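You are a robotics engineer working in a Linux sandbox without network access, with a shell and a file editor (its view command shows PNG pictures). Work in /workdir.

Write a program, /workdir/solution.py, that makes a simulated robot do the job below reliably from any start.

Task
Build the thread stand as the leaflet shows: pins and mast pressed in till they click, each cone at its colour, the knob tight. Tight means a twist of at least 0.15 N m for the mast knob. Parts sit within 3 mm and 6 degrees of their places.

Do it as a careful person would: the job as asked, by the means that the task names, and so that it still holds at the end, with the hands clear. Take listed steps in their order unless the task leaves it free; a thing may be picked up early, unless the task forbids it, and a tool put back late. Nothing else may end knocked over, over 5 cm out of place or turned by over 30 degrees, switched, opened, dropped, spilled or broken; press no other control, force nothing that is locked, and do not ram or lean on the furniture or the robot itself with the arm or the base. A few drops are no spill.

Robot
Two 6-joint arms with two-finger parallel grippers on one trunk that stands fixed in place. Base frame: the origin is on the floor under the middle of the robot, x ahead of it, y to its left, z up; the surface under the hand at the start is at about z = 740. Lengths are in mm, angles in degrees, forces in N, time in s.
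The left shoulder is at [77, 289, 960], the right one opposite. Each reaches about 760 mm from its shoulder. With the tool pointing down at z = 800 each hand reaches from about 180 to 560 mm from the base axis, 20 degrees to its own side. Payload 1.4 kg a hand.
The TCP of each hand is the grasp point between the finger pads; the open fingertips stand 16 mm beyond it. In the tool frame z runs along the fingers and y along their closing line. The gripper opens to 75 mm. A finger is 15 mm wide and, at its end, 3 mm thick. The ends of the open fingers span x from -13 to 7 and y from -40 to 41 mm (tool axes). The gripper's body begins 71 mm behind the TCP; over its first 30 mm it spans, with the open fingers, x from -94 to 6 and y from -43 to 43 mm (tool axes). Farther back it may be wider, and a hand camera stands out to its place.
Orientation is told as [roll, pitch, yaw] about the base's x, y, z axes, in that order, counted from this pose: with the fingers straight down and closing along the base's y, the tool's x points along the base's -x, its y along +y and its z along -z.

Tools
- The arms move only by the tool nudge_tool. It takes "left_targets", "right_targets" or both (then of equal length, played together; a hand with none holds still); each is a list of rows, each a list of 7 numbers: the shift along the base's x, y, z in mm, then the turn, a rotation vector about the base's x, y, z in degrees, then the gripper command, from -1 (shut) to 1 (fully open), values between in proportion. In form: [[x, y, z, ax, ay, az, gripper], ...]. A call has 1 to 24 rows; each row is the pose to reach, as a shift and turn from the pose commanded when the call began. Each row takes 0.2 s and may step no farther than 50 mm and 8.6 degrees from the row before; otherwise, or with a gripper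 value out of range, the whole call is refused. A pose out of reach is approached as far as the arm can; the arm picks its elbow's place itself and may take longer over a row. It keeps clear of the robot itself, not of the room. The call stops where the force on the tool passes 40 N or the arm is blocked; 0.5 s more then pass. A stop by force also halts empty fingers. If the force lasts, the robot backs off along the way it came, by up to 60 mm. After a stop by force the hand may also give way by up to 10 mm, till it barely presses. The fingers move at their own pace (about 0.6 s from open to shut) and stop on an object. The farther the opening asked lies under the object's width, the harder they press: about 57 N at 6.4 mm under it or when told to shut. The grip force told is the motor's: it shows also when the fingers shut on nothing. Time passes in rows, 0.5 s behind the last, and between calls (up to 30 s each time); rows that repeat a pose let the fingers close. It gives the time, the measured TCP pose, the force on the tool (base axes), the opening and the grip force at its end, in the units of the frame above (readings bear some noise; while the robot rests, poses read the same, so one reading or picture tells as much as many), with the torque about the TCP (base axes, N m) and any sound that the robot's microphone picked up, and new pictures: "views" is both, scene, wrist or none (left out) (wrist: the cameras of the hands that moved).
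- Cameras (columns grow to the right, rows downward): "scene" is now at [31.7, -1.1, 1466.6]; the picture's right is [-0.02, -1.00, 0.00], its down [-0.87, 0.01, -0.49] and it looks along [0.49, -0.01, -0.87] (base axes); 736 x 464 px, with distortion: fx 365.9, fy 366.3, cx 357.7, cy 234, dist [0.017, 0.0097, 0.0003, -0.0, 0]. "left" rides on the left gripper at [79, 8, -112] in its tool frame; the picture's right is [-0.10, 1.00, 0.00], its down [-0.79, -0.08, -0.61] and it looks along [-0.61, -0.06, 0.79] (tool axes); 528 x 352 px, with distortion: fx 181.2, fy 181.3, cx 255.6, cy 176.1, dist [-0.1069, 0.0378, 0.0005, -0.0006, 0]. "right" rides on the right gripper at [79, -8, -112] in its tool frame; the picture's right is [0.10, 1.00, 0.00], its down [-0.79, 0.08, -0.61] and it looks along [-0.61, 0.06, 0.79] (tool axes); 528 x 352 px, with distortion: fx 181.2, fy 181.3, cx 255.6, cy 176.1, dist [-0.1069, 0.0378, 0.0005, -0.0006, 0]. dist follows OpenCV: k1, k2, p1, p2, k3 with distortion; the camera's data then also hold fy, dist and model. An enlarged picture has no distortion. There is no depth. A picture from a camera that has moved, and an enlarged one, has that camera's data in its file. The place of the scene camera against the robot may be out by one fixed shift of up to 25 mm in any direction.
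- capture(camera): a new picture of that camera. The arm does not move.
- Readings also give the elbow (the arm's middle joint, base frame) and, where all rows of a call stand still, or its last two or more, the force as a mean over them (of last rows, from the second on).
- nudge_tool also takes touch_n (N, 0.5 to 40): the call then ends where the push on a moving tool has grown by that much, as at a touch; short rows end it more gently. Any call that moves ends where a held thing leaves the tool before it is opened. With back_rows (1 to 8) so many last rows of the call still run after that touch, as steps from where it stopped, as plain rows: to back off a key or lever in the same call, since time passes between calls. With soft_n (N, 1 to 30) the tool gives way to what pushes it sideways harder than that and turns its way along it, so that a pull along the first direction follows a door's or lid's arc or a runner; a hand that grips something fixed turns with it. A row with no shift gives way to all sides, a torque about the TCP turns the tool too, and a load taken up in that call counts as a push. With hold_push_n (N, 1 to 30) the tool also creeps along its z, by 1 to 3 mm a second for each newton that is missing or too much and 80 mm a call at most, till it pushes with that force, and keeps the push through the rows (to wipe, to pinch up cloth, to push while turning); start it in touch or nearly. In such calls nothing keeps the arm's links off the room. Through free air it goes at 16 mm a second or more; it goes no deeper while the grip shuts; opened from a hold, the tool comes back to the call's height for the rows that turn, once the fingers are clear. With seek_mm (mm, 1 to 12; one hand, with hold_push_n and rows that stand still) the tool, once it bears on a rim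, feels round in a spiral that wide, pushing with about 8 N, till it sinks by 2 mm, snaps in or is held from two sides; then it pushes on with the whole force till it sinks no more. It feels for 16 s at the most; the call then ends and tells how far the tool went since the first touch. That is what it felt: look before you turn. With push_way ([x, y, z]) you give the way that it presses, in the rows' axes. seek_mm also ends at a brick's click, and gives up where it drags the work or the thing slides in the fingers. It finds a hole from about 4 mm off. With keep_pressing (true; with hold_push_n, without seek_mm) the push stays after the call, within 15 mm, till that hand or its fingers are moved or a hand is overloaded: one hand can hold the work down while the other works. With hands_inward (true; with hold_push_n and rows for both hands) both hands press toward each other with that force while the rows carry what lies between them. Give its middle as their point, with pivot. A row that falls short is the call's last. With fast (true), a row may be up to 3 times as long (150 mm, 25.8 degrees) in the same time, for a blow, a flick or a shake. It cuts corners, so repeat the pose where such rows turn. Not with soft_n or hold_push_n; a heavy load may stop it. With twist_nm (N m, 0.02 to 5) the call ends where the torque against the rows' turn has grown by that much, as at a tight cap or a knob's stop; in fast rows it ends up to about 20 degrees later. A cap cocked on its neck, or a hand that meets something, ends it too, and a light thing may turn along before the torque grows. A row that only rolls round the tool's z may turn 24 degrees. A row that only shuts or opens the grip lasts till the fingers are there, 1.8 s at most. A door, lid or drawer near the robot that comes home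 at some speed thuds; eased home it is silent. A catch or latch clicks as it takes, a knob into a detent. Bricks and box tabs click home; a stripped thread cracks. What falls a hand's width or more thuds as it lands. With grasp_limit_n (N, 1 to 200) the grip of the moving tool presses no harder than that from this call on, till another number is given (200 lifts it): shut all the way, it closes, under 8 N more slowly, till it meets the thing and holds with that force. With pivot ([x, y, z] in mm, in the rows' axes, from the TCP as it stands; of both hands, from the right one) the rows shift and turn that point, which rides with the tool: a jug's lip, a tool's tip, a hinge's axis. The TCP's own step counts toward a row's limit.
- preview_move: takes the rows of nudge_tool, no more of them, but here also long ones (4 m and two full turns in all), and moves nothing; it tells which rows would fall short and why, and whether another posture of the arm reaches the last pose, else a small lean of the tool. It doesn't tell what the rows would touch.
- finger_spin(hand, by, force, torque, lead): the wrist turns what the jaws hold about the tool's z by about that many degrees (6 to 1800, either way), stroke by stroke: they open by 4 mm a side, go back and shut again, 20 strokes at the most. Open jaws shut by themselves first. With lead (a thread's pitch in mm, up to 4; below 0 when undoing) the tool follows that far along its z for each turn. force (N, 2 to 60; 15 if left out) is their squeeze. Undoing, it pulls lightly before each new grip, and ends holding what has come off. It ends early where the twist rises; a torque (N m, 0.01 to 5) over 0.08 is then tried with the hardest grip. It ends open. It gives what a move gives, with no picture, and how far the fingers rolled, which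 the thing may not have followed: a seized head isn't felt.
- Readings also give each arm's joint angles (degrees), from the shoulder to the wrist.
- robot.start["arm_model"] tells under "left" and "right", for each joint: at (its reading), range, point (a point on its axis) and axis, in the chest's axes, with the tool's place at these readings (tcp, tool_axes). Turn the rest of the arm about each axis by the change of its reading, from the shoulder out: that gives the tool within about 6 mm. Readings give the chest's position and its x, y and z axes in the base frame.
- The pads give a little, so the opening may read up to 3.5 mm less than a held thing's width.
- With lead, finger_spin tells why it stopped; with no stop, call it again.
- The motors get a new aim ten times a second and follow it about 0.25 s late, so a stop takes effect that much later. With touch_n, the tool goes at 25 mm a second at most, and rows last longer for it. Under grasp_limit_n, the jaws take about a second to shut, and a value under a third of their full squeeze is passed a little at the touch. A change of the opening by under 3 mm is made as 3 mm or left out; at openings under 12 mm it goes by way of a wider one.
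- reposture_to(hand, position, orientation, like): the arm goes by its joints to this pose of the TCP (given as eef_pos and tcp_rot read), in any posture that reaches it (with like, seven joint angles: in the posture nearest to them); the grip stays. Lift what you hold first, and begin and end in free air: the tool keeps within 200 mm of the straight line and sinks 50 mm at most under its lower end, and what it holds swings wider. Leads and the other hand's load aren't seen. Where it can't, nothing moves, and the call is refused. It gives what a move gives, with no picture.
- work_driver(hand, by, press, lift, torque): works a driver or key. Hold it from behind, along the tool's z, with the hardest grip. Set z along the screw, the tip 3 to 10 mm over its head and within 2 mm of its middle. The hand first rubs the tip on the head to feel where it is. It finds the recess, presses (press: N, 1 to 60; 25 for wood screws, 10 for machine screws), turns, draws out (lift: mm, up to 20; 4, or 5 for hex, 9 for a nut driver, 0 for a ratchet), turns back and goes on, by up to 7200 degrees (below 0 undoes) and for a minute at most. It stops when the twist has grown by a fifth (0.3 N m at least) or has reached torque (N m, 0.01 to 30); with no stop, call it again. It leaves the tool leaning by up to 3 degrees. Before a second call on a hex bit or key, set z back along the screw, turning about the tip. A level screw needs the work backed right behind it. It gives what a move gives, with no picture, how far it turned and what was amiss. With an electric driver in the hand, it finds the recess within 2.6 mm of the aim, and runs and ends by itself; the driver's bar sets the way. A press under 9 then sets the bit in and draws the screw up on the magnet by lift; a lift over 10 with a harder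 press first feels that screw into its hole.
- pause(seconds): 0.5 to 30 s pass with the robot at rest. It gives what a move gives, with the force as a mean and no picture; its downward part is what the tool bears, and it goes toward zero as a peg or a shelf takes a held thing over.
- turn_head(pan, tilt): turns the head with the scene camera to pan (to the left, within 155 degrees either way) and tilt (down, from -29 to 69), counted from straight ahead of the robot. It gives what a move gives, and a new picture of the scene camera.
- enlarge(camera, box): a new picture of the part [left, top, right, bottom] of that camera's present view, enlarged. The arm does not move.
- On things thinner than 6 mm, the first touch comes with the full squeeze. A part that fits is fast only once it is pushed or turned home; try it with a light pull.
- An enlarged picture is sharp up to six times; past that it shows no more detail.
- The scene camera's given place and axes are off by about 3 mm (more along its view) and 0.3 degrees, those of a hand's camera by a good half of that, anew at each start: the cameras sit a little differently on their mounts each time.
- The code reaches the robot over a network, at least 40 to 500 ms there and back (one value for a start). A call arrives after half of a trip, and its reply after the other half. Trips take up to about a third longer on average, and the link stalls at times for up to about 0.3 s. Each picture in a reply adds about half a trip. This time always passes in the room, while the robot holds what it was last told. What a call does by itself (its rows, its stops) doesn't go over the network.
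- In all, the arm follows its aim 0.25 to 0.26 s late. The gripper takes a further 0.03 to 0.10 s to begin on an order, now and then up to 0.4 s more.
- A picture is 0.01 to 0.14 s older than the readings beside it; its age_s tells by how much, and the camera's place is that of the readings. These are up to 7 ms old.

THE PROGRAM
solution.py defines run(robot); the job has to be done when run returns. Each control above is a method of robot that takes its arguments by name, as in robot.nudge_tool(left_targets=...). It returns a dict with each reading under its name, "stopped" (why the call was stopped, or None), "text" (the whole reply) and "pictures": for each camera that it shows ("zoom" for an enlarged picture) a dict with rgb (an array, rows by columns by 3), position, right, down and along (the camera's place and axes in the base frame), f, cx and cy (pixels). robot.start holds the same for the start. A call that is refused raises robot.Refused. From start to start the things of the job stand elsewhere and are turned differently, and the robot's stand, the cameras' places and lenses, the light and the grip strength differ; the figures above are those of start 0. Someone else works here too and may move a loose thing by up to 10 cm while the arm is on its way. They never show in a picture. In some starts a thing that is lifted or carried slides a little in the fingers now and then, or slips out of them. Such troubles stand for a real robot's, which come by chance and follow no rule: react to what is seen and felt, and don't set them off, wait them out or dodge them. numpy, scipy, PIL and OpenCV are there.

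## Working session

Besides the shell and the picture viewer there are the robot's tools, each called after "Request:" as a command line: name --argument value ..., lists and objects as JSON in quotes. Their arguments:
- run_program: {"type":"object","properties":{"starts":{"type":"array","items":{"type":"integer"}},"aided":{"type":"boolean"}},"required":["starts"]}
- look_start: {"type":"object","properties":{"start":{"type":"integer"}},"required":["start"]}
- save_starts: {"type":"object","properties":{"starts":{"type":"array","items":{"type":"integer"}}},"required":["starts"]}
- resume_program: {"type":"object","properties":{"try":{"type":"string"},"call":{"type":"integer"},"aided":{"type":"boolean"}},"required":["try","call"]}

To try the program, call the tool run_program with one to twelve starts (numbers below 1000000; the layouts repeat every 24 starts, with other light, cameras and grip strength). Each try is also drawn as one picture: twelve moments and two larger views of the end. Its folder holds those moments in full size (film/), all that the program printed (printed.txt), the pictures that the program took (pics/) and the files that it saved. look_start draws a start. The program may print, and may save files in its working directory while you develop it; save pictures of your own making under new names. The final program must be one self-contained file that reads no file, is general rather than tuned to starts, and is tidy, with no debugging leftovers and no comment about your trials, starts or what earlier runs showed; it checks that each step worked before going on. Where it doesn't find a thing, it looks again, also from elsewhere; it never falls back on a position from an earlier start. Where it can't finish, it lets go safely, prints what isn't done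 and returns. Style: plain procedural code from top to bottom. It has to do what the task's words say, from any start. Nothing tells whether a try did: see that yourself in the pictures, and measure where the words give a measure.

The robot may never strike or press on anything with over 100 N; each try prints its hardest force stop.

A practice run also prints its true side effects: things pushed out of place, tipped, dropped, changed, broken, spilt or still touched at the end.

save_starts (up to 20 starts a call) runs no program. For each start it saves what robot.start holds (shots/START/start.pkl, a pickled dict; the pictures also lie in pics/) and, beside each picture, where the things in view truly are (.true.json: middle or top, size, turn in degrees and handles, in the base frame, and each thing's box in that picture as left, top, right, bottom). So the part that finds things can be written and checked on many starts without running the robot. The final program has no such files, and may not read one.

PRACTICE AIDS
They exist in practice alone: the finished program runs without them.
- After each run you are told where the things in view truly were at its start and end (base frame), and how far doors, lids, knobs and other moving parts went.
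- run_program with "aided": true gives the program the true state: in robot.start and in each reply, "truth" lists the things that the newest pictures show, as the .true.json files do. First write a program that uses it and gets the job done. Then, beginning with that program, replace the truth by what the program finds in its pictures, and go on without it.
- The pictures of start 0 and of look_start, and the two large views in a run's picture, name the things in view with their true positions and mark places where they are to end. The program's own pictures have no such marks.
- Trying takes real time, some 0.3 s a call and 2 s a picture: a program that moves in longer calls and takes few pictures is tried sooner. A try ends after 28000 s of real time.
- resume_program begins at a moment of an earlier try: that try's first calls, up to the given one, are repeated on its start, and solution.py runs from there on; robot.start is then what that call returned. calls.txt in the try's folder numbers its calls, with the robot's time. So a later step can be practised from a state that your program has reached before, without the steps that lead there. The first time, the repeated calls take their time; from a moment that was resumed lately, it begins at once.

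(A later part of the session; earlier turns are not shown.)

```bash
cd /workdir/dev; cat src/50_base.py src/60_parts.py
```

```text
# ---------------------------------------------------------------- the base, and the hands' true places

COLOURS = {'yellow': (.85, .68, .12), 'green': (.2, .58, .28), 'red': (.75, .13, .13), 'blue': (.13, .3, .72)}
CREAM = np.array([.88, .84, .68])


def base_edges(colours=None):
    """The edges of the base and of the mat under it, from the top of the mast's hole."""
    edges = [box_edges(-55, 36, -158, 158, 0, 7, -GREY), box_edges(-5.3, 5.3, -7.3, 7.3, 0, 4, GREY),
             box_edges(-244.3, 104, -374, 374, MAT - DECK, 14, (.7, .3, 0))]
    for k, y in enumerate(PIN_HOLES):
        step = unit(CREAM - COLOURS[colours[k]]) * .6 if colours else (0, 0, 0)
        edges += [box_edges(-50.1, -33.1, y - 17, y + 17, .45, 5, step), ring_edge(np.array([0, y, 0]), 4.3, 8, GREY)]
    return np.vstack(edges)


def on_base(x=0., y=0., z=0.):
    return compose(S['base'], (np.array([x, y, z]), EYE3))


def plan_view(view, height, x_range, y_range, scale):
    """The view laid flat on a level: rows run along x, columns along y."""
    x, y = np.meshgrid(np.arange(*x_range, scale), np.arange(*y_range, scale), indexing='ij')
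    pixels = project(view, np.stack([x, y, 0 * x + height], -1)).astype(np.float32)
    return cv2.remap(view['image'], pixels[..., 0], pixels[..., 1], cv2.INTER_LINEAR)


def spot_base(view):
    """The rough pose of the base: a long pale board on a dark ground."""
    flat = plan_view(view, DECK, (150, 850), (-550, 550), 3.) @ GREY.astype(np.float32)
    x, y = np.meshgrid(np.arange(-40, 41) * 3., np.arange(-70, 71) * 3., indexing='ij')
    best = (-1, None)
    for yaw in np.arange(-24, 25, 3):
        u, v, _ = np.moveaxis(np.stack([x, y, 0 * x], -1) @ about_z(yaw), -1, 0)
        pattern = ((u > -58) & (u < 36) & (np.abs(v) < 158)).astype(np.float32)
        for hole in PIN_HOLES:
            pattern[(u > -50) & (u < -33) & (np.abs(v - hole) < 17)] = .5
        mask = ((u > -100) & (u < 80) & (np.abs(v) < 195)).astype(np.float32)
        match = np.nan_to_num(cv2.matchTemplate(flat, pattern, cv2.TM_CCOEFF_NORMED, mask=mask), posinf=0)
        _, score, _, (column, row) = cv2.minMaxLoc(match)
        if score > best[0]:
            best = (score, (np.array([150 + 3. * (row + 40), -550 + 3. * (column + 70), DECK]), about_z(yaw)))
    return best[1] if best[0] > .55 else None


def fit_base(views, spread, reaches, colours=None):
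    """Fits the base's place and turn, and the head camera's height and lean."""
    model, base, error = base_edges(colours), S['base'], S['head_error']
    shown = [model[in_view(view, placed(model, base)[:, :3])] for view in views]

    def outcome(x):
        return (base[0] + [x[0], x[1], 0], about_z(x[2]) @ base[1]), error + [0, 0, x[3], x[4], x[5], 0]

    def scenes(x):
        pose, head = outcome(x)
        return [(view, placed(edges, pose), displaced(camera_pose(view), head)) for view, edges in zip(views, shown)]

    x, _, share, _ = fit_edges(scenes, np.diag(np.square(spread)), reaches)
    S['base'], S['head_error'] = outcome(x)
    for view in views:
        view['pose'] = displaced(camera_pose(view), S['head_error'])
    return share


def colour_at(view, point):
    u, v = np.round(project(view, point)).astype(int)
    return view['image'][max(v - 2, 0):v + 3, max(u - 2, 0):u + 3].reshape(-1, 3).mean(0)


def read_labels(view):
    """The colour of the label before each pin hole."""
    seen = [unit(colour_at(view, on_base(-41.5, y)[0])) for y in PIN_HOLES]
    return max(itertools.permutations(COLOURS),
               key=lambda order: sum(colour @ unit(np.array(COLOURS[name])) for colour, name in zip(seen, order)))


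def find_base():
    for pan, tilt in ((-3, 57), (-3, 48), (15, 57), (-20, 57)):
        S['head'] = S['robot'].turn_head(pan=pan, tilt=tilt)['pictures']['scene']
        S['head_error'] = np.zeros(6)
        view = enlarged('scene')
        S['base'] = spot_base(view)
        if S['base'] is None:
            continue
        fit_base([view], (10, 10, 3, 15, .1, .1), (7, 5, 4, 3, 2, 2))
        near = close_up('scene', [on_base(x, y)[0] for x in (-60, 40) for y in (-160, 160)], 15)
        S['labels'] = read_labels(near)
        if fit_base([near, view], (5, 5, 1, 8, .25, .25), (6, 4, 3, 2, 1.5), S['labels']) > .6:
            S['marks'] = placed(base_edges(S['labels']), S['base'])
            S['fixed'] += [dict(kind='mat', pose=on_base(-70, 0, TABLE - DECK))]
            S['fixed'] += [dict(kind=kind, pose=on_base(-9.5, 0, MAT - DECK)) for kind in ('cleats', 'base')]
            return
    raise Trouble('the base is not to be seen')


def rough_turn(view, edges):
    """The turn of a hand camera that lays the edges best on its picture."""
    soft = cv2.GaussianBlur(view['image'], (0, 0), 2)
    across, down = cv2.Sobel(soft, -1, 1, 0) / 8, cv2.Sobel(soft, -1, 0, 1) / 8
    limit = np.array(soft.shape[1::-1]) - 1
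    best = (-np.inf, None)
    for angles in itertools.product(np.arange(-15, 15.1, 1.25), np.arange(-15, 15.1, 1.25), (-6, -3, 0, 3, 6)):
        step = np.r_[0, 0, 0, view['pose'][1] @ angles]
        pixels, normals = edge_normals(view, edges, displaced(view['pose'], step))
        inside = ((pixels > 0) & (pixels < limit)).all(1)
        u, v = np.round(pixels[inside]).astype(int).T
        slopes = across[v, u] * normals[inside, :1] + down[v, u] * normals[inside, 1:]
        score = np.tanh((slopes * edges[inside, 9:]).sum(1) / .03).sum()
        if score > best[0]:
            best = (score, step)
    return best[1]


def locate(hand, view=None):
    """Corrects a hand's errors by the base and the mat in its camera's picture; returns the view."""
    arm = S[hand]
    view = enlarged(hand) if view is None else view
    if arm['checked_at'] is not None:
        gone = difference(view['read'], arm['checked_at'])
        keep = np.r_[np.ones(15), np.full(6, .9 * np.exp(-length(gone[:3]) / 120 - length(gone[3:]) / 25))]
        arm['errors'] = arm['errors'] * keep
        arm['doubt'] = arm['doubt'] * np.outer(keep, keep) + np.diag((1 - keep ** 2) * ERROR_SPREAD ** 2)
    arm['checked_at'] = view['read']
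    view['pose'] = pose = compose(true_of(hand, view['read']), arm['mount'])
    _, slope = jacobian(lambda e: difference(compose(true_of(hand, view['read'], e), arm['mount']), pose),
                        arm['errors'], .01)
    prior = slope @ arm['doubt'] @ slope.T
    vague = np.sqrt(np.trace(prior[3:, 3:])) > 1.5
    start = rough_turn(view, S['marks'][::2][in_view(view, S['marks'][::2, :3])]) if vague else np.zeros(6)
    view['pose'] = displaced(pose, start)
    edges = S['marks'][visible(view, S['marks'])]
    reaches = (10, 8, 6, 4, 3, 2, 1.5) if vague else np.array([4, 2.5, 1.5]) * max(1, view['f'] / 250)
    x, told, share, count = fit_edges(lambda x: [(view, edges, displaced(pose, x))], prior, reaches, start)
    view['located'] = count >= (120 if vague else 25) and share > (.6 if vague else .45)
    note('locate', hand, view, edges, x, share, count)  #DEV
    if view['located']:
        gain = arm['doubt'] @ slope.T @ np.linalg.inv(prior)
        arm['errors'] = arm['errors'] + gain @ x
        arm['doubt'] = arm['doubt'] - gain @ (prior - np.linalg.inv(np.linalg.inv(prior) + told)) @ gain.T
    view['pose'] = compose(true_of(hand, view['read']), arm['mount'])
    return view


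# ---------------------------------------------------------------- finding the parts

# Hue, saturation and brightness, each from .. to, where the mat counts as a grey of .25.
TINTS = {
    'yellow': ((38, 62, .68, 1, .15, 9), (42, 62, .45, 1, .15, 9)), 'green': ((90, 150, .24, 1, .1, 9),),
    'red': ((-18, 13, .4, 1, .12, 9),), 'blue': ((200, 240, .24, 1, .12, 9),),
    'knob': ((12, 33, .66, 1, .22, 9), (8, 24, .8, 1, .1, 9), (12, 38, .66, 1, .6, 9), (12, 29, .5, 1, .4, 9)),
    'bar': ((138, 195, .11, .5, .1, 9),), 'disc': ((-40, 320, 0, .17, .37, .72),),
    'holder': ((-40, 320, 0, .27, .31, 9),), 'pin': ((-40, 320, 0, .62, .08, .75),),
    'mast': ((-40, 320, 0, .62, .08, .75),), 'rack': ((26, 46, .3, .75, .16, 9),),
    'block': ((26, 46, .3, .75, .16, 9),), 'leaflet': ((-40, 320, 0, .22, .42, 9),),
}

# The ways in which a thing can rest, as turns from upright.
STANDING, HEADSTAND = (0, 0, 0), (180, 0, 0)
RESTS = {
    'pin': (STANDING, (0, 90, 0)), 'disc': (STANDING,), 'holder': (STANDING, (0, 98.2, 0), HEADSTAND),
    'cone': (STANDING, (0, 95.3, 0)), 'mast': (STANDING, (0, 90, 0), (69.28, 69.28, 69.28)), 'bar': (STANDING,),
    'knob': (STANDING, HEADSTAND, (0, 90, 0)), 'rack': (STANDING,), 'block': (STANDING,),
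    'leaflet': ((0, 30, 0),),
}
STEEL = ('pin', 'mast')
FIXTURES = ('leaflet', 'rack', 'block')
PEDESTAL, SOCKET = 8., 12.


def tint_of(thing):
    return thing.get('colour', thing['kind'])


def on_mat(points, margin=0.):
    x, y, _ = np.moveaxis((points - S['base'][0]) @ S['base'][1], -1, 0)
    return (np.abs(x + 70.15) < 174.15 - margin) & (np.abs(y) < 374 - margin)


def ground(points, width=0.):
    """The height of what a thing of that half width would rest on at points: the base, the mat or the table."""
    x, y, _ = np.moveaxis((points - S['base'][0]) @ S['base'][1], -1, 0)
    on_deck = (np.abs(x + 9.5) < 45.5) & (np.abs(y) < 158)
    return np.where(on_deck, DECK, np.where(on_mat(points, -width), MAT, TABLE))


def fixture(kind):
    return next(thing for thing in S['fixed'] if thing['kind'] == kind)


def resting_pose(kind, axes, spot):
    """The pose of a thing with its middle over a spot and its lowest point as high as that."""
    middle = axes[:, 2] * height_of(kind) / 2
    return spot - [middle[0], middle[1], (hull_points(kind) @ axes[2]).min()], axes


def is_upright(thing):
    return thing['pose'][1][2, 2] > .9


def sample(image, view, points):
    pixels = project(view, points).astype(np.float32).reshape(-1, points.shape[-2], 2)
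    values = [cv2.remap(image, pixels[k:k + 30000], None, cv2.INTER_LINEAR) for k in range(0, len(pixels), 30000)]
    return np.concatenate(values).reshape(points.shape[:-1] + image.shape[2:])


def balance(view):
    """Takes the mat's colour as this camera's grey."""
    spots = np.array([on_base(x, y, MAT - DECK)[0] for x in range(-230, 100, 15) for y in range(-360, 361, 15)])
    spots = spots[in_view(view, spots)]
    spots = spots[~hidden(view, spots)]
    if len(spots) > 60:
        S['grey'][view['camera']] = np.median(sample(view['image'], view, spots), 0)


def tint_map(view, tint):
    if 'hsv' not in view:
        view['even'] = (view['image'] * .25 / S['grey'][view['camera']]).astype(np.float32)
        view['hsv'] = cv2.cvtColor(view['even'], cv2.COLOR_RGB2HSV)
        view['hsv'][..., 0] = (view['hsv'][..., 0] + 40) % 360 - 40
    masks = [cv2.inRange(view['hsv'], np.float32(limits[::2]), np.float32(limits[1::2])) for limits in TINTS[tint]]
    return (np.max(masks, 0) > 0).astype(np.float32)


def silhouette(thing, eye, count):
    """Points round a thing as it shows from a place, the way out of it at each, and which lie on a cone's card."""
    points = hull_of(thing)
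    sight = unit(middle_of(thing) - eye)
    local = (points - eye) @ swing(-UP, sight)
    flat = -1000 * local[:, :2] / local[:, 2:]
    ring = cv2.convexHull(flat.astype(np.float32), returnPoints=False).ravel()
    ring = np.r_[ring, ring[0]]
    way = np.r_[0, np.cumsum(np.linalg.norm(np.diff(flat[ring], axis=0), axis=1))]
    at = np.interp((np.arange(count) + .5) / count * way[-1], way, np.arange(len(ring)))
    start, end = points[ring[at.astype(int)]], points[ring[at.astype(int) + 1]]
    rim = start + (at % 1)[:, None] * (end - start)
    out = np.cross(end - start, sight)
    out *= (np.sign(((rim - middle_of(thing)) * out).sum(1)) / np.linalg.norm(out, axis=1))[:, None]
    heights = (rim - thing['pose'][0]) @ thing['pose'][1][:, 2]
    return rim, out, (thing['kind'] == 'cone') & ((heights < 3) | (heights > 76.5))


def likeness(view, tinted, kind, rim, out, card, step):
    """How well each point of a silhouette fits: the thing's tint inside, and something else outside."""
    inner, outer = sample(tinted, view, rim - 1.3 * step * out), sample(tinted, view, rim + step * out)
    change = sample(view['even'], view, rim - step * out) - sample(view['even'], view, rim + step * out)
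    edge = np.minimum(np.linalg.norm(change, axis=-1) / .12, 1)
    if kind in STEEL:
        return inner * edge
    return np.where(card, edge * (1 - outer) * inner.mean(-1, keepdims=True) ** .5,
                    inner * (.2 + .5 * edge + .3 * (1 - outer)))


def ends_agree(view, thing):
    """Whether the end that a round thing shows looks as it should: that tells which way it stands."""
    eye = (view['pose'][0] - thing['pose'][0]) @ thing['pose'][1]
    top, height = eye[2] > 0, height_of(thing['kind'])
    rings = {('cone', True): ((75.5, 14, 1), (86, 3, 0)), ('cone', False): ((0, 18, 0), (0, 7, 0)),
             ('knob', True): ((height, 1, 1),), ('knob', False): ((0, 1, 0), (0, 5.5, 1))}.get((thing['kind'], top))
    if rings is None or abs(unit(eye)[2]) < .25:
        return 1.
    tinted = tint_map(view, tint_of(thing))
    shares = [sample(tinted, view, placed(ring_edge(z * UP, radius, 12), thing['pose'])[:, :3]).mean() for z, radius, _ in rings]
    return float(np.mean([min(1, 1.6 * (share if ring[2] else 1 - share)) for share, ring in zip(shares, rings)]))


def evidence(view, thing):
    """How well a view bears a thing's pose out, from 0 to 1; None where too little of it shows."""
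    rim, out, card = silhouette(thing, view['pose'][0], 60)
    keep = in_view(view, rim, 3)
    keep[keep] = ~hidden(view, rim[keep] - 1.5 * out[keep], [thing])
    if keep.sum() < 16:
        return None
    step = max(1.2, 1.3 * length(middle_of(thing) - view['pose'][0]) / view['f'])
    tinted = tint_map(view, tint_of(thing))
    return float(likeness(view, tinted, thing['kind'], rim[keep], out[keep], card[keep], step).mean())


def fit_thing(thing, views, spread, reach, frame=None):
    """Fits a thing's pose to the first view and, allowing for a small shift of each, to the others.

    The spread is that of its place and turn, in the room's axes or in a frame; reach is that of the search in mm.
    Returns the pose and the share of its outline that lies on edges.
    """
    kind, pose = thing['kind'], thing['pose']
    (middle, axes), axis = frame or (middle_of(thing), EYE3), pose[1][:, 2]
    scale = min(length(middle - view['pose'][0]) / view['f'] for view in views)

    def outcome(x):
        angles = axes @ x[3:6]
        turned = turn(angles - (angles @ axis) * axis * is_round(kind))
        return middle + axes @ x[:3] + turned @ (pose[0] - middle), turned @ pose[1]

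    def scenes(x):
        shifts = np.r_[0, 0, 0, x[6:]].reshape(-1, 3)
        return [(view, placed(edges, outcome(x)), shifted(view['pose'], shift))
                for view, edges, shift in zip(views, models, shifts)]

    prior = np.diag(np.r_[spread, [1.] * (3 * len(views) - 3)] ** 2)
    x, share = None, 0.
    for reaches in (np.geomspace(max(reach / scale, 2.5), 2.5, 5), (2.5, 1.5)):
        now = thing if x is None else dict(thing, pose=outcome(x))
        models = [outline(now, view['pose'][0], max(1.5, 2 * scale, size_of(kind) / 20)) for view in views]
        models = [edges[visible(view, placed(edges, now['pose']), [thing])] for view, edges in zip(views, models)]
        x, _, share, _ = fit_edges(scenes, prior, reaches, x)
    return outcome(x), share


def resting_spread(thing, shift):
    turns = not (is_round(thing['kind']) and abs(thing['pose'][1][2, 2]) > .9)
    return np.array([shift, shift, .2, .3, .3, 60 * shift / size_of(thing['kind']) if turns else .1])


def unexplained(view, thing):
    """Marks the pixels that show neither the leaflet nor one of the other parts."""
    mask = np.ones(view['rgb'].shape[:2], np.float32)
    for known in standing_things([thing]):
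        if known['kind'] in (*HOLDS, 'leaflet') and in_view(view, hull_of(known), -200).all():
            cv2.fillConvexPoly(mask, cv2.convexHull(project(view, hull_of(known)).round().astype(np.int32)), 0)
    return mask


def resting_axes(kind, rest):
    if kind == 'leaflet':
        yaws = np.arange(-24, 25, 2.)
    elif kind in FIXTURES or (kind != 'bar' and rest in (STANDING, HEADSTAND)):
        yaws = [0.]
    else:
        yaws = np.arange(0, 180 if kind == 'bar' else 360, min(250 / size_of(kind), 15))
    return [S['base'][1] @ about_z(yaw) @ turn(rest) for yaw in yaws]


def sockets(kind):
    """Where the foot of a pin or of the mast can be while it stands: in its holder or in the base."""
    stand = fixture('rack' if kind == 'pin' else 'block')['pose']
    spots = [on_base(0, y, z)[0] for y in (PIN_HOLES if kind == 'pin' else (0,)) for z in (-SOCKET, 5 - SOCKET)]
    if stand is not None:
        spots += [stand[0] + y * stand[1][:, 1] for y in (np.arange(-75, 76) if kind == 'pin' else (0,))]
    return np.array(spots)


def candidates(view, thing, rests, lift):
    """The likeliest poses of a thing in a view, best first and well apart."""
    kind, eye = thing['kind'], view['pose'][0]
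    pace = 7. if kind == 'leaflet' else 2.5
    free = unexplained(view, thing)
    tinted = tint_map(view, tint_of(thing)) * free
    blur = 1.2 * pace * view['f'] / length(S['base'][0] - eye)
    near = cv2.GaussianBlur(tinted, (0, 0), blur) + .2 * cv2.GaussianBlur(1 - free, (0, 0), blur)
    if kind in STEEL:
        detail = np.abs(view['even'] - cv2.GaussianBlur(view['even'], (0, 0), blur)).sum(2)
        near *= cv2.GaussianBlur(detail, (0, 0), blur) > .03
    x, y = np.meshgrid(np.arange(-340, 300, pace), np.arange(-560, 560, pace))
    grid = np.stack([x.ravel(), y.ravel(), 0 * x.ravel()], 1) @ S['base'][1].T + S['base'][0]
    grid[:, 2] = TABLE if kind == 'leaflet' else ground(grid, .8 * SHAPES[kind][0][3]) + lift * on_mat(grid)
    found = []
    for rest in rests:
        spots = grid[grid[:, 2] == MAT] if kind in ('rack', 'block') else grid
        if kind in STEEL and rest == STANDING:
            spots = sockets(kind)
        else:
            middle = middle_of(dict(kind=kind, pose=resting_pose(kind, turn(rest), np.zeros(3))))
            spots = spots[sample(near, view, (spots + middle)[:, None])[:, 0] > .25]
        spots = spots[in_view(view, spots + [0, 0, 10])]
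        cells = spots[:, 0] // 110 * 100 + spots[:, 1] // 110
        for cell in np.unique(cells):
            here = spots[cells == cell]
            for axes in resting_axes(kind, rest):
                rim, out, card = silhouette(dict(kind=kind, pose=resting_pose(kind, axes, here.mean(0))), eye, 36)
                rims = rim + (here - here.mean(0))[:, None]
                shown = sample(free, view, rims - pace * out)
                scores = (likeness(view, tinted, kind, rims, out, card, .8 * pace) * shown).sum(1) / (.7 * shown + .3).sum(1)
                for _ in range(3 if kind == 'pin' else 1):
                    best = scores.argmax()
                    found.append((scores[best], rest, resting_pose(kind, axes, here[best])))
                    scores[np.linalg.norm(here - here[best], axis=1) < 20] = 0
    chosen = []
    for score, rest, pose in sorted(found, key=lambda entry: -entry[0]):
        if score > .3 and not any(rest == r and length(pose[0] - p[0]) < 15 for r, p in chosen):
            chosen.append((rest, pose))
    return [pose for _, pose in chosen[:6]]


def search(view, thing, rests=None, lift=0.):
    """Looks for a thing all over a view; returns how sure the find is, from 0 to about 1."""
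    best = (0., None)
    for pose in candidates(view, thing, rests or RESTS[thing['kind']], lift):
        thing['pose'] = pose
        play = 8. if thing['kind'] == 'leaflet' else .6 if thing['kind'] in STEEL and is_upright(thing) else 3.
        thing['pose'], share = fit_thing(thing, [view], resting_spread(thing, play), 1.4 * play + 1)
        score = (evidence(view, thing) or 0) + .4 * (share - .8) - .4 * (1 - ends_agree(view, thing))
        note('candidate', thing, score, share)  #DEV
        if score > max(best[0], .5):
            best = (score, thing['pose'])
    thing['pose'] = best[1]
    return best[0]
```

```bash
cd /workdir/dev; cat src/70_plan.py src/80_handling.py
```

```text
# ---------------------------------------------------------------- planning

# Points of the pads (x and z in the tool's axes), from their middle to the corners of their tip.
PADS = ((-2.5, 2), (-2.5, 7), (-2.5, 11), (1.5, 12.7), (-6, 12.7))

# Where a thing may be taken: how far along its y, how high, from which side, and what that costs.
HOLDS = {
    'pin': ((0, 60, 0, 0), (0, 48, 0, .5), (0, 70, 0, .5)),
    'disc': ((0, 2.4, 0, 0),),
    'holder': ((0, 14, 0, 0), (0, 21, 0, 1)),
    'cone': ((0, 50, 0, 0), (0, 38, 0, 1), (0, 64, 0, .5)),
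    'mast': tuple((0, z, yaw, cost) for z, cost in ((110, 0), (80, .5), (138, .5)) for yaw in (0, 90)),
    'bar': tuple((y, 4, 90, abs(y) / 40) for y in (-120, -90, -60, -30, 0)),
    'knob': ((0, 11.5, 0, 0),),
}
PAD_COSTS = {'disc': (0, 0, 0, 1.5, 1.5), 'holder': (0, 0, .7, 3, 3), 'bar': (0, 0, 1, 4, 4), 'knob': (0, 0, .5, 2, 2)}
LOW_THINGS = ('mat', 'cleats', 'base', 'disc')
SPARE = 7.
CORNERWISE = 24.
HOP = 6.
PIN_TOP = DECK - SOCKET + 82


@functools.cache
def grasps(kind):
    """All ways to hold a thing: the tool's poses in the thing's axes, the widths and the costs."""
    poses, widths, costs = [], [], []
    form, low, high, a, b = SHAPES[kind][kind in ('holder', 'knob')]
    tilts = np.arange(-60, 61, 5.) if kind in ('disc', 'bar') else np.r_[np.arange(-60, 60, 7.5), np.arange(60, 151, 15.)]
    skews = (0, -CORNERWISE, CORNERWISE) if kind == 'bar' else (0,)
    for (y, z, yaw, cost), tilt, skew in itertools.product(HOLDS[kind], tilts, skews):
        for (x, depth), extra in zip(PADS, PAD_COSTS.get(kind, (0, .7, 2, 5, 5))):
            axes = turn([0, skew, 0]) @ leaning(yaw, tilt)
            poses.append(([0, y, z] - axes @ [x, 0, depth], axes))
            widths.append(2 * (np.interp(z - 8, (low, high), (a, b)) if form == 'round' else a if yaw else b))
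            costs.append(cost + extra + 8 * bool(skew))
    return stacked(poses), np.array(widths), np.array(costs)


def twins(kind, pose):
    """The poses that look like a pose."""
    turns = np.array([about_z(yaw) for yaw in range(0, 360, 15 if is_round(kind) else 180)])
    return compose(pose, (np.zeros((len(turns), 3)), turns))


def way_out(thing, pose):
    """How far a thing has to be lifted from a pose till it is free."""
    holes = np.array([on_base(0, y)[0] for y in PIN_HOLES])
    if thing['kind'] in STEEL and pose[1][2, 2] > .9:
        return SOCKET if ground(pose[0]) == DECK else 23.
    if np.linalg.norm((holes - pose[0])[:, :2], axis=1).min() < 8:
        return PIN_TOP - pose[0][2]
    return max(0., on_base(0, 0, height_of('mast') - SOCKET)[0][2] - pose[0][2]) if pose[0][2] > PIN_TOP else 0.


def grasp_costs(hand, thing, pose, drop=0.):
    """What each grasp costs with the thing at a pose, and the tool's pose for it."""
    poses, widths, _ = grasps(thing['kind'])
    places, axes = twins(thing['kind'], pose)
    tools = compose((places[:, None], axes[:, None]), poses)
    costs = np.full(tools[0].shape[:2], np.inf)
    margin = reach_margin(hand, tools)
    able = (margin > 0) & (tools[1][..., 2, 2] < -.2) & (np.abs(tools[1][..., 2, 1]) < .55)
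    able &= compose(tools, ((-2, 0, 15), EYE3))[0][..., 2] + drop > ground(pose[0], 20) - 12 * (ground(pose[0]) < DECK)
    chosen = tools[0][able], tools[1][able]
    if able.any():
        margin = np.minimum(margin[able], reach_margin(hand, raised(chosen, way_out(thing, pose) + 15)))
        points, radii = arm_points(hand, chosen, np.broadcast_to(widths + 2 * SPARE, able.shape)[able])
        points[..., 2] += drop
        others = standing_things([thing])
        wary = radii + np.minimum(np.linalg.norm(points[0] - points[0, 0], axis=1) / 15, 6) * (radii > 0)
        floor = np.minimum((points[..., 2] - wary).min(1) - TABLE, 10)
        floor = np.minimum(floor, gaps(points, wary, [t for t in others if t['kind'] in LOW_THINGS], 10.))
        able[able] = keep = (floor > -.3) & (margin > 0)
        points, floor, margin = points[keep], floor[keep], margin[keep]
    if able.any():
        gap = gaps(points, radii, [t for t in others if t['kind'] not in LOW_THINGS], 25.)
        own = gaps(points, radii, [dict(thing, pose=raised(pose, drop))], 4.)
        angles = joints_for(hand, (tools[0][able], tools[1][able]))[0]
        steep = np.degrees(np.arccos(-tools[1][able][:, 2, 2]))
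        cost = 5 * np.exp(-margin / 10) + 3 * np.exp(-floor / 1.5) + 12 * np.exp(-gap / 4) + 2 * np.exp(-gap / 12)
        cost += ((angles[:, 4] - 90) / 50) ** 2 + (angles[:, 5] / 100) ** 2 + ((steep - 25) / 35) ** 2
        cost += (np.maximum(angles[:, 0], 0) / 62) ** 4
        costs[able] = np.where((gap > 0) & (own > 2), cost, np.inf)
    best, each = costs.argmin(0), np.arange(len(widths))
    return costs[best, each], (tools[0][best, each], tools[1][best, each])


def free_places(thing, lying):
    """Places where a thing can be put down, to be taken anew or by the other hand."""
    kind, others = thing['kind'], standing_things([thing])
    if kind in STEEL and not lying:
        holes = [on_base(0, y, 4 - SOCKET) for y in PIN_HOLES * (kind == 'pin')]
        return [hole for hole in holes if not any(length(hole[0] - t['pose'][0]) < 15 for t in others)]
    spots = np.array([on_base(x, y, MAT - DECK)[0] for x in range(-220, 1, 12) for y in range(-216, 217, 12)])
    far = np.max([np.linalg.norm((spots - shoulder(hand))[:, :2], axis=1) for hand in HANDS], 0)
    places = []
    for yaw in range(0, 360, 30) if lying else (0,):
        axes = S['base'][1] @ about_z(yaw) @ turn(RESTS[kind][lying])
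        hulls = hull_of(dict(kind=kind, pose=resting_pose(kind, axes, np.zeros(3)))) + spots[:, None]
        room = gaps(hulls, np.zeros(hulls.shape[1]), [t for t in others if t['kind'] != 'mat'], 45.)
        worth = np.where((room > 12) & on_mat(hulls, 25 if lying else 8).all(1), room - far / 10, -np.inf)
        for _ in range(2 if lying else 4):
            if np.isfinite(worth.max()):
                best = spots[worth.argmax()]
                places.append(resting_pose(kind, axes, best))
                worth[np.linalg.norm(spots - best, axis=1) < 90] = -np.inf
    return places


def plan(thing, goal, limit=np.inf):
    """The first move of the cheapest way to bring a thing to its goal, if that costs less than the limit."""
    kind = thing['kind']
    _, widths, extras = grasps(kind)
    places = [thing['pose'], goal]
    tables = [[grasp_costs(hand, thing, thing['pose']) for hand in HANDS],
              [grasp_costs(hand, thing, goal, {'disc': 8., 'holder': 4.}.get(kind, 0.)) for hand in HANDS]]
    best = None
    for stage in range(2 + (kind not in ('disc', 'bar'))):
        least = sum(min(costs.min() for costs, _ in table) for table in tables[:2])
        if least + (HOP, 2 * HOP + 3, 2 * HOP + 6)[stage] >= limit:
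            break
        for place in free_places(thing, stage == 2) if stage else ():
            places.append(place)
            tables.append([grasp_costs(hand, thing, place) for hand in HANDS])
        costs = np.array([[costs + extras / 2 for costs, _ in table] for table in tables])
        moves = costs[:, None] + costs + HOP
        rest = np.where(np.arange(len(places)) == 1, 0, np.inf)
        for _ in range(3):
            rest = np.minimum(rest, (moves.min((2, 3)) + rest).min(1))
        totals = moves[0] + rest[:, None, None]
        to, side, k = np.unravel_index(totals.argmin(), totals.shape)
        if totals.min() < limit:
            limit = totals.min()
            take, give = ((tables[at][side][1][0][k], tables[at][side][1][1][k]) for at in (0, to))
            best = dict(cost=limit, thing=thing, hand=HANDS[side], width=widths[k], take=take, give=give,
                        place=places[to], last=to == 1, **{'from': thing['pose']})
    return best


# ---------------------------------------------------------------- taking and putting

SQUEEZE = {'pin': 200, 'mast': 200, 'bar': 30, 'disc': 8, 'holder': 15, 'cone': 15, 'knob': 20}
STIFFNESS = np.array([300., 430., 260., 20., 20., 20.])  # of the joints, in N m a radian


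def within_reach(hand, pose, pull=0.):
    """The pose drawn toward the shoulder by pull or, to be in reach, by more."""
    places = pose[0] + np.arange(pull, pull + 200, 2.)[:, None] * unit((shoulder(hand) - pose[0]) * [1, 1, 0])
    margins = reach_margin(hand, (places, np.tile(pose[1], (len(places), 1, 1))))
    return places[np.argmax(margins >= min(0, margins.max()))], pose[1]


def route(hand, corners):
    """Poses from corner to corner, along straight lines of the joints."""
    path = corners[:1]
    for start, end in zip(corners, corners[1:]):
        a, b, step = joints_for(hand, start)[0], joints_for(hand, end)[0], difference(end, start)
        count = 1 + int(max(length(step[:3]) / 32, length(step[3:]) / 6, np.abs(b - a).max() / 9))
        path += [true_of(hand, forward(hand, a + (b - a) * (k + 1) / count)) for k in range(count)]
    return path


def travel(hand, goal):
    """Goes to a pose in free air by the lowest way that keeps the arm and its load clear of things."""
    start, held, best = tool(hand), S[hand]['holds'], (-np.inf, None)
    for level, pull in ((0, 0), (850, 0), (890, 0), (930, 0), (930, 60), (970, 0), (970, 70), (1020, 0), (1020, 90),
                        (1070, 40), (1070, 140), (1120, 80)):
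        vias = [within_reach(hand, raised(end, level - end[0][2]), pull) for end in (start, goal) if level > end[0][2]]
        path = route(hand, [start, *vias, goal])
        poses = stacked(path)
        points, radii = arm_points(hand, poses, max(opening(hand), 37.5 * (S[hand]['grip'] + 1)))
        if held is not None:
            load = hull_of(dict(held, pose=held['in_hand'])) @ np.swapaxes(poses[1], 1, 2) + poses[0][:, None]
            points, radii = np.concatenate([points, load], 1), np.r_[radii, np.zeros(load.shape[1])]
        gap = np.minimum(gaps(points, radii, standing_things(), 30.), (points[..., 2] - radii).min(1) - TABLE)
        needed = [gap[k] - 2 + .2 * np.linalg.norm(poses[0] - poses[0][k], axis=1) for k in (0, -1)]
        slack = (gap - np.minimum(np.minimum(*needed), 25)).min()
        if slack > best[0] + 1:
            best = (slack, path[1:])
        if slack >= 0:
            break
    note('travel', hand, level, pull, best[0], len(best[1]))  #DEV
    stopped = move(hand, *best[1], rest=2)
    if stopped:
        raise Trouble(f'the {hand} hand was stopped on its way: {stopped}')
    anchor(hand)


def park(hand):
    """Takes a hand to its side, out of the head camera's sight and of the other hand's way."""
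    pose = np.array([215., -515. * side_of(hand), 1005.]), leaning(-50 * side_of(hand), 0)
    if length(tool(hand)[0] - pose[0]) > 40:
        travel(hand, pose)


def calibrate(hand):
    """Looks at the base in three postures, to learn the errors of an arm's readings."""
    for x, y, z, yaw, tilt in ((-170, -50, 200, 0, 15), (-130, 10, 140, -25, 30), (-120, -110, 130, 25, 35)):
        place = on_base(x, y * side_of(hand), z)[0]
        travel(hand, within_reach(hand, (place, leaning(heading(place - shoulder(hand)) + yaw * side_of(hand), tilt))))
        view = locate(hand)
        if hand not in S['grey'] and view['located']:
            balance(view)
    if hand not in S['grey']:
        raise Trouble(f'the {hand} camera does not find the base')
    park(hand)


def lower(hand, goal, touch=9.):
    """Goes straight to a pose, gently; returns how far above it the hand came to bear."""
    for _ in range(4):
        before = tool(hand)[0][2]
        stopped = move(hand, goal, shift=5., touch_n=touch)
        left = tool(hand)[0][2] - goal[0][2]
        if not stopped or left < 1.5 or before - tool(hand)[0][2] < 1.5:
            break
    return left


def check_hold(hand):
    thing = S[hand]['holds']
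    if not thing['width'] - 6 < opening(hand) < thing['width'] + 5:
        raise Trouble(f'the {thing["kind"]} is not between the fingers')


def measure_held(hand):
    """Finds how a thing lies in the fingers now."""
    check_hold(hand)
    thing = S[hand]['holds']
    thing['pose'] = held_pose(hand)
    view = close_up(hand, hull_of(thing), 8)
    pose, share = fit_thing(thing, [view], (2, 1, 2, .7, 4, .7), 4., tool(hand))
    note('held', hand, thing, view, pose, share)  #DEV
    if share > .4:
        thing['in_hand'] = compose(inverse(tool(hand)), pose)


def height_over(thing, pose):
    """How far the tool has to rise from a grasp till its fingers are well above the thing."""
    lowest = (np.vstack(finger_points(0)) @ pose[1][2]).min() + pose[0][2]
    return max(hull_of(thing)[:, 2].max() - lowest + 10, 28.)


def take(step):
    """Takes a thing as planned and lifts it free."""
    hand, thing = step['hand'], step['thing']
    kind, planned = thing['kind'], compose(inverse(step['take']), thing['pose'])
    rise = height_over(thing, step['take'])
    S[hand]['grip'] = grip_for(step['width'] + 2 * SPARE)
    travel(hand, within_reach(hand, raised(step['take'], rise)))
    locate(hand)
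    view = close_up(hand, hull_of(thing), 14)
    lean = 2. if kind in STEEL or not is_upright(thing) else .5
    pose, share = fit_thing(thing, [view, thing['view']], (3, 3, 1.5, lean, lean, 3), 4.)
    note('take', hand, thing, view, pose, share, 0)  #DEV
    if share < .4:
        raise Trouble(f'the {kind} is not where it was')
    thing['pose'] = pose
    grasp = compose(pose, inverse(planned))
    settle(hand, within_reach(hand, raised(grasp, rise - 5)), 2.)
    if lower(hand, grasp) > 5:
        raise Trouble(f'the fingers met something above the {kind}')
    settle(hand, grasp, 1.)
    set_opening(hand, 0, grasp_limit_n=SQUEEZE[kind])
    in_hand = compose(inverse(tool(hand)), pose)
    slip = difference(in_hand, planned) * [1, 0, 1, 0, 1, 0]
    thing.update(in_hand=displaced(planned, slip), width=step['width'])
    S[hand]['holds'] = thing
    note('state', hand, 'shut', grasp)  #DEV
    check_hold(hand)
    clear = way_out(thing, pose)
    stopped = move(hand, raised(tool(hand), clear + 4), shift=8., rest=0)
    if stopped or move(hand, within_reach(hand, raised(tool(hand), 22)), shift=15., rest=0):
        raise Trouble(f'the {kind} did not come up with the fingers')


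def release(hand):
    """Opens the fingers and takes them up."""
    thing = S[hand]['holds']
    set_opening(hand, min(opening(hand), thing['width'] + 5) + 2 * SPARE - 1, grasp_limit_n=200)
    S[hand]['holds'] = None
    now = tool(hand)
    rise = height_over(thing, now) + (0 if thing['kind'] in STEEL else way_out(thing, thing['pose']) / 2)
    move(hand, *[within_reach(hand, raised(now, share * rise)) for share in (.3, .6, 1)], shift=16., rest=0)


def press(hand, target):
    """Pushes a pin or the mast down, harder and harder, till it clicks.

    The soft joints give way to the push, so each is commanded further by as much as it will give.
    """
    thing = S[hand]['holds']
    foot = (thing['in_hand'][0], EYE3)
    start = raised(compose(target, inverse(thing['in_hand'])), 2)
    angles = joints_for(hand, start)[0]
    _, slope = jacobian(lambda a: compose(forward(hand, a), foot)[0], angles)
    give = np.degrees(np.degrees(-slope[2]) / 1000 / STIFFNESS)
    for force in (6, 12, 17, 22, 26, 30, 34):
        stopped = drive(hand, [angles + force * give], rest=2)['stopped']
        note('press', hand, force, start, give)  #DEV
        if 'snap' in S['heard'] or stopped:
            break
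    drive(hand, [angles], rest=2)
    return 'snap' in S['heard']


def put(step):
    """Brings the held thing to its place and lets it go."""
    hand, thing, place = step['hand'], step['thing'], step['place']
    kind = thing['kind']
    target = compose(compose(step['give'], inverse(step['take'])), step['from'])
    entry = way_out(thing, place)

    def aim(height):
        return raised(compose(target, inverse(thing['in_hand'])), height)

    travel(hand, within_reach(hand, aim(entry + 20)))
    locate(hand)
    measure_held(hand)
    if move(hand, aim(entry + 4), shift=10., rest=2):
        raise Trouble(f'the {kind} met something or slipped')
    locate(hand)
    measure_held(hand)
    settle(hand, aim(entry + 3), .6 if kind in STEEL else 1., thing['in_hand'][0])
    S['heard'] = ''
    if kind in STEEL and entry:
        left = lower(hand, aim(2), 6.)
        note('state', hand, 'entered', aim(0))  #DEV
        if left > SOCKET - 5:
            way = reading(hand)[1] @ tool(hand)[1].T @ -UP
            send(hand, [S[hand]['command']] * 3, hold_push_n=8, seek_mm=4, push_way=[float(v) for v in way])
            note('state', hand, 'sought', aim(0))  #DEV
            if tool(hand)[0][2] - aim(0)[0][2] > SOCKET - 3:
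                raise Trouble(f'the {kind} does not find its hole')
        if step['last'] and not press(hand, target):
            raise Trouble(f'the {kind} does not click')
    else:
        lowest = (np.vstack(finger_points(opening(hand))) @ aim(0)[1][2]).min() + aim(0)[0][2]
        floor = place[0][2] if step['last'] and kind in ('disc', 'holder') else -np.inf
        left = lower(hand, aim(max(0., floor + 1.5 - lowest)))
        note('state', hand, 'lowered', aim(0))  #DEV
        if left > 8:
            raise Trouble(f'the {kind} does not go down')
    note('look', hand, thing)  #DEV
    thing['pose'] = target
    release(hand)
```

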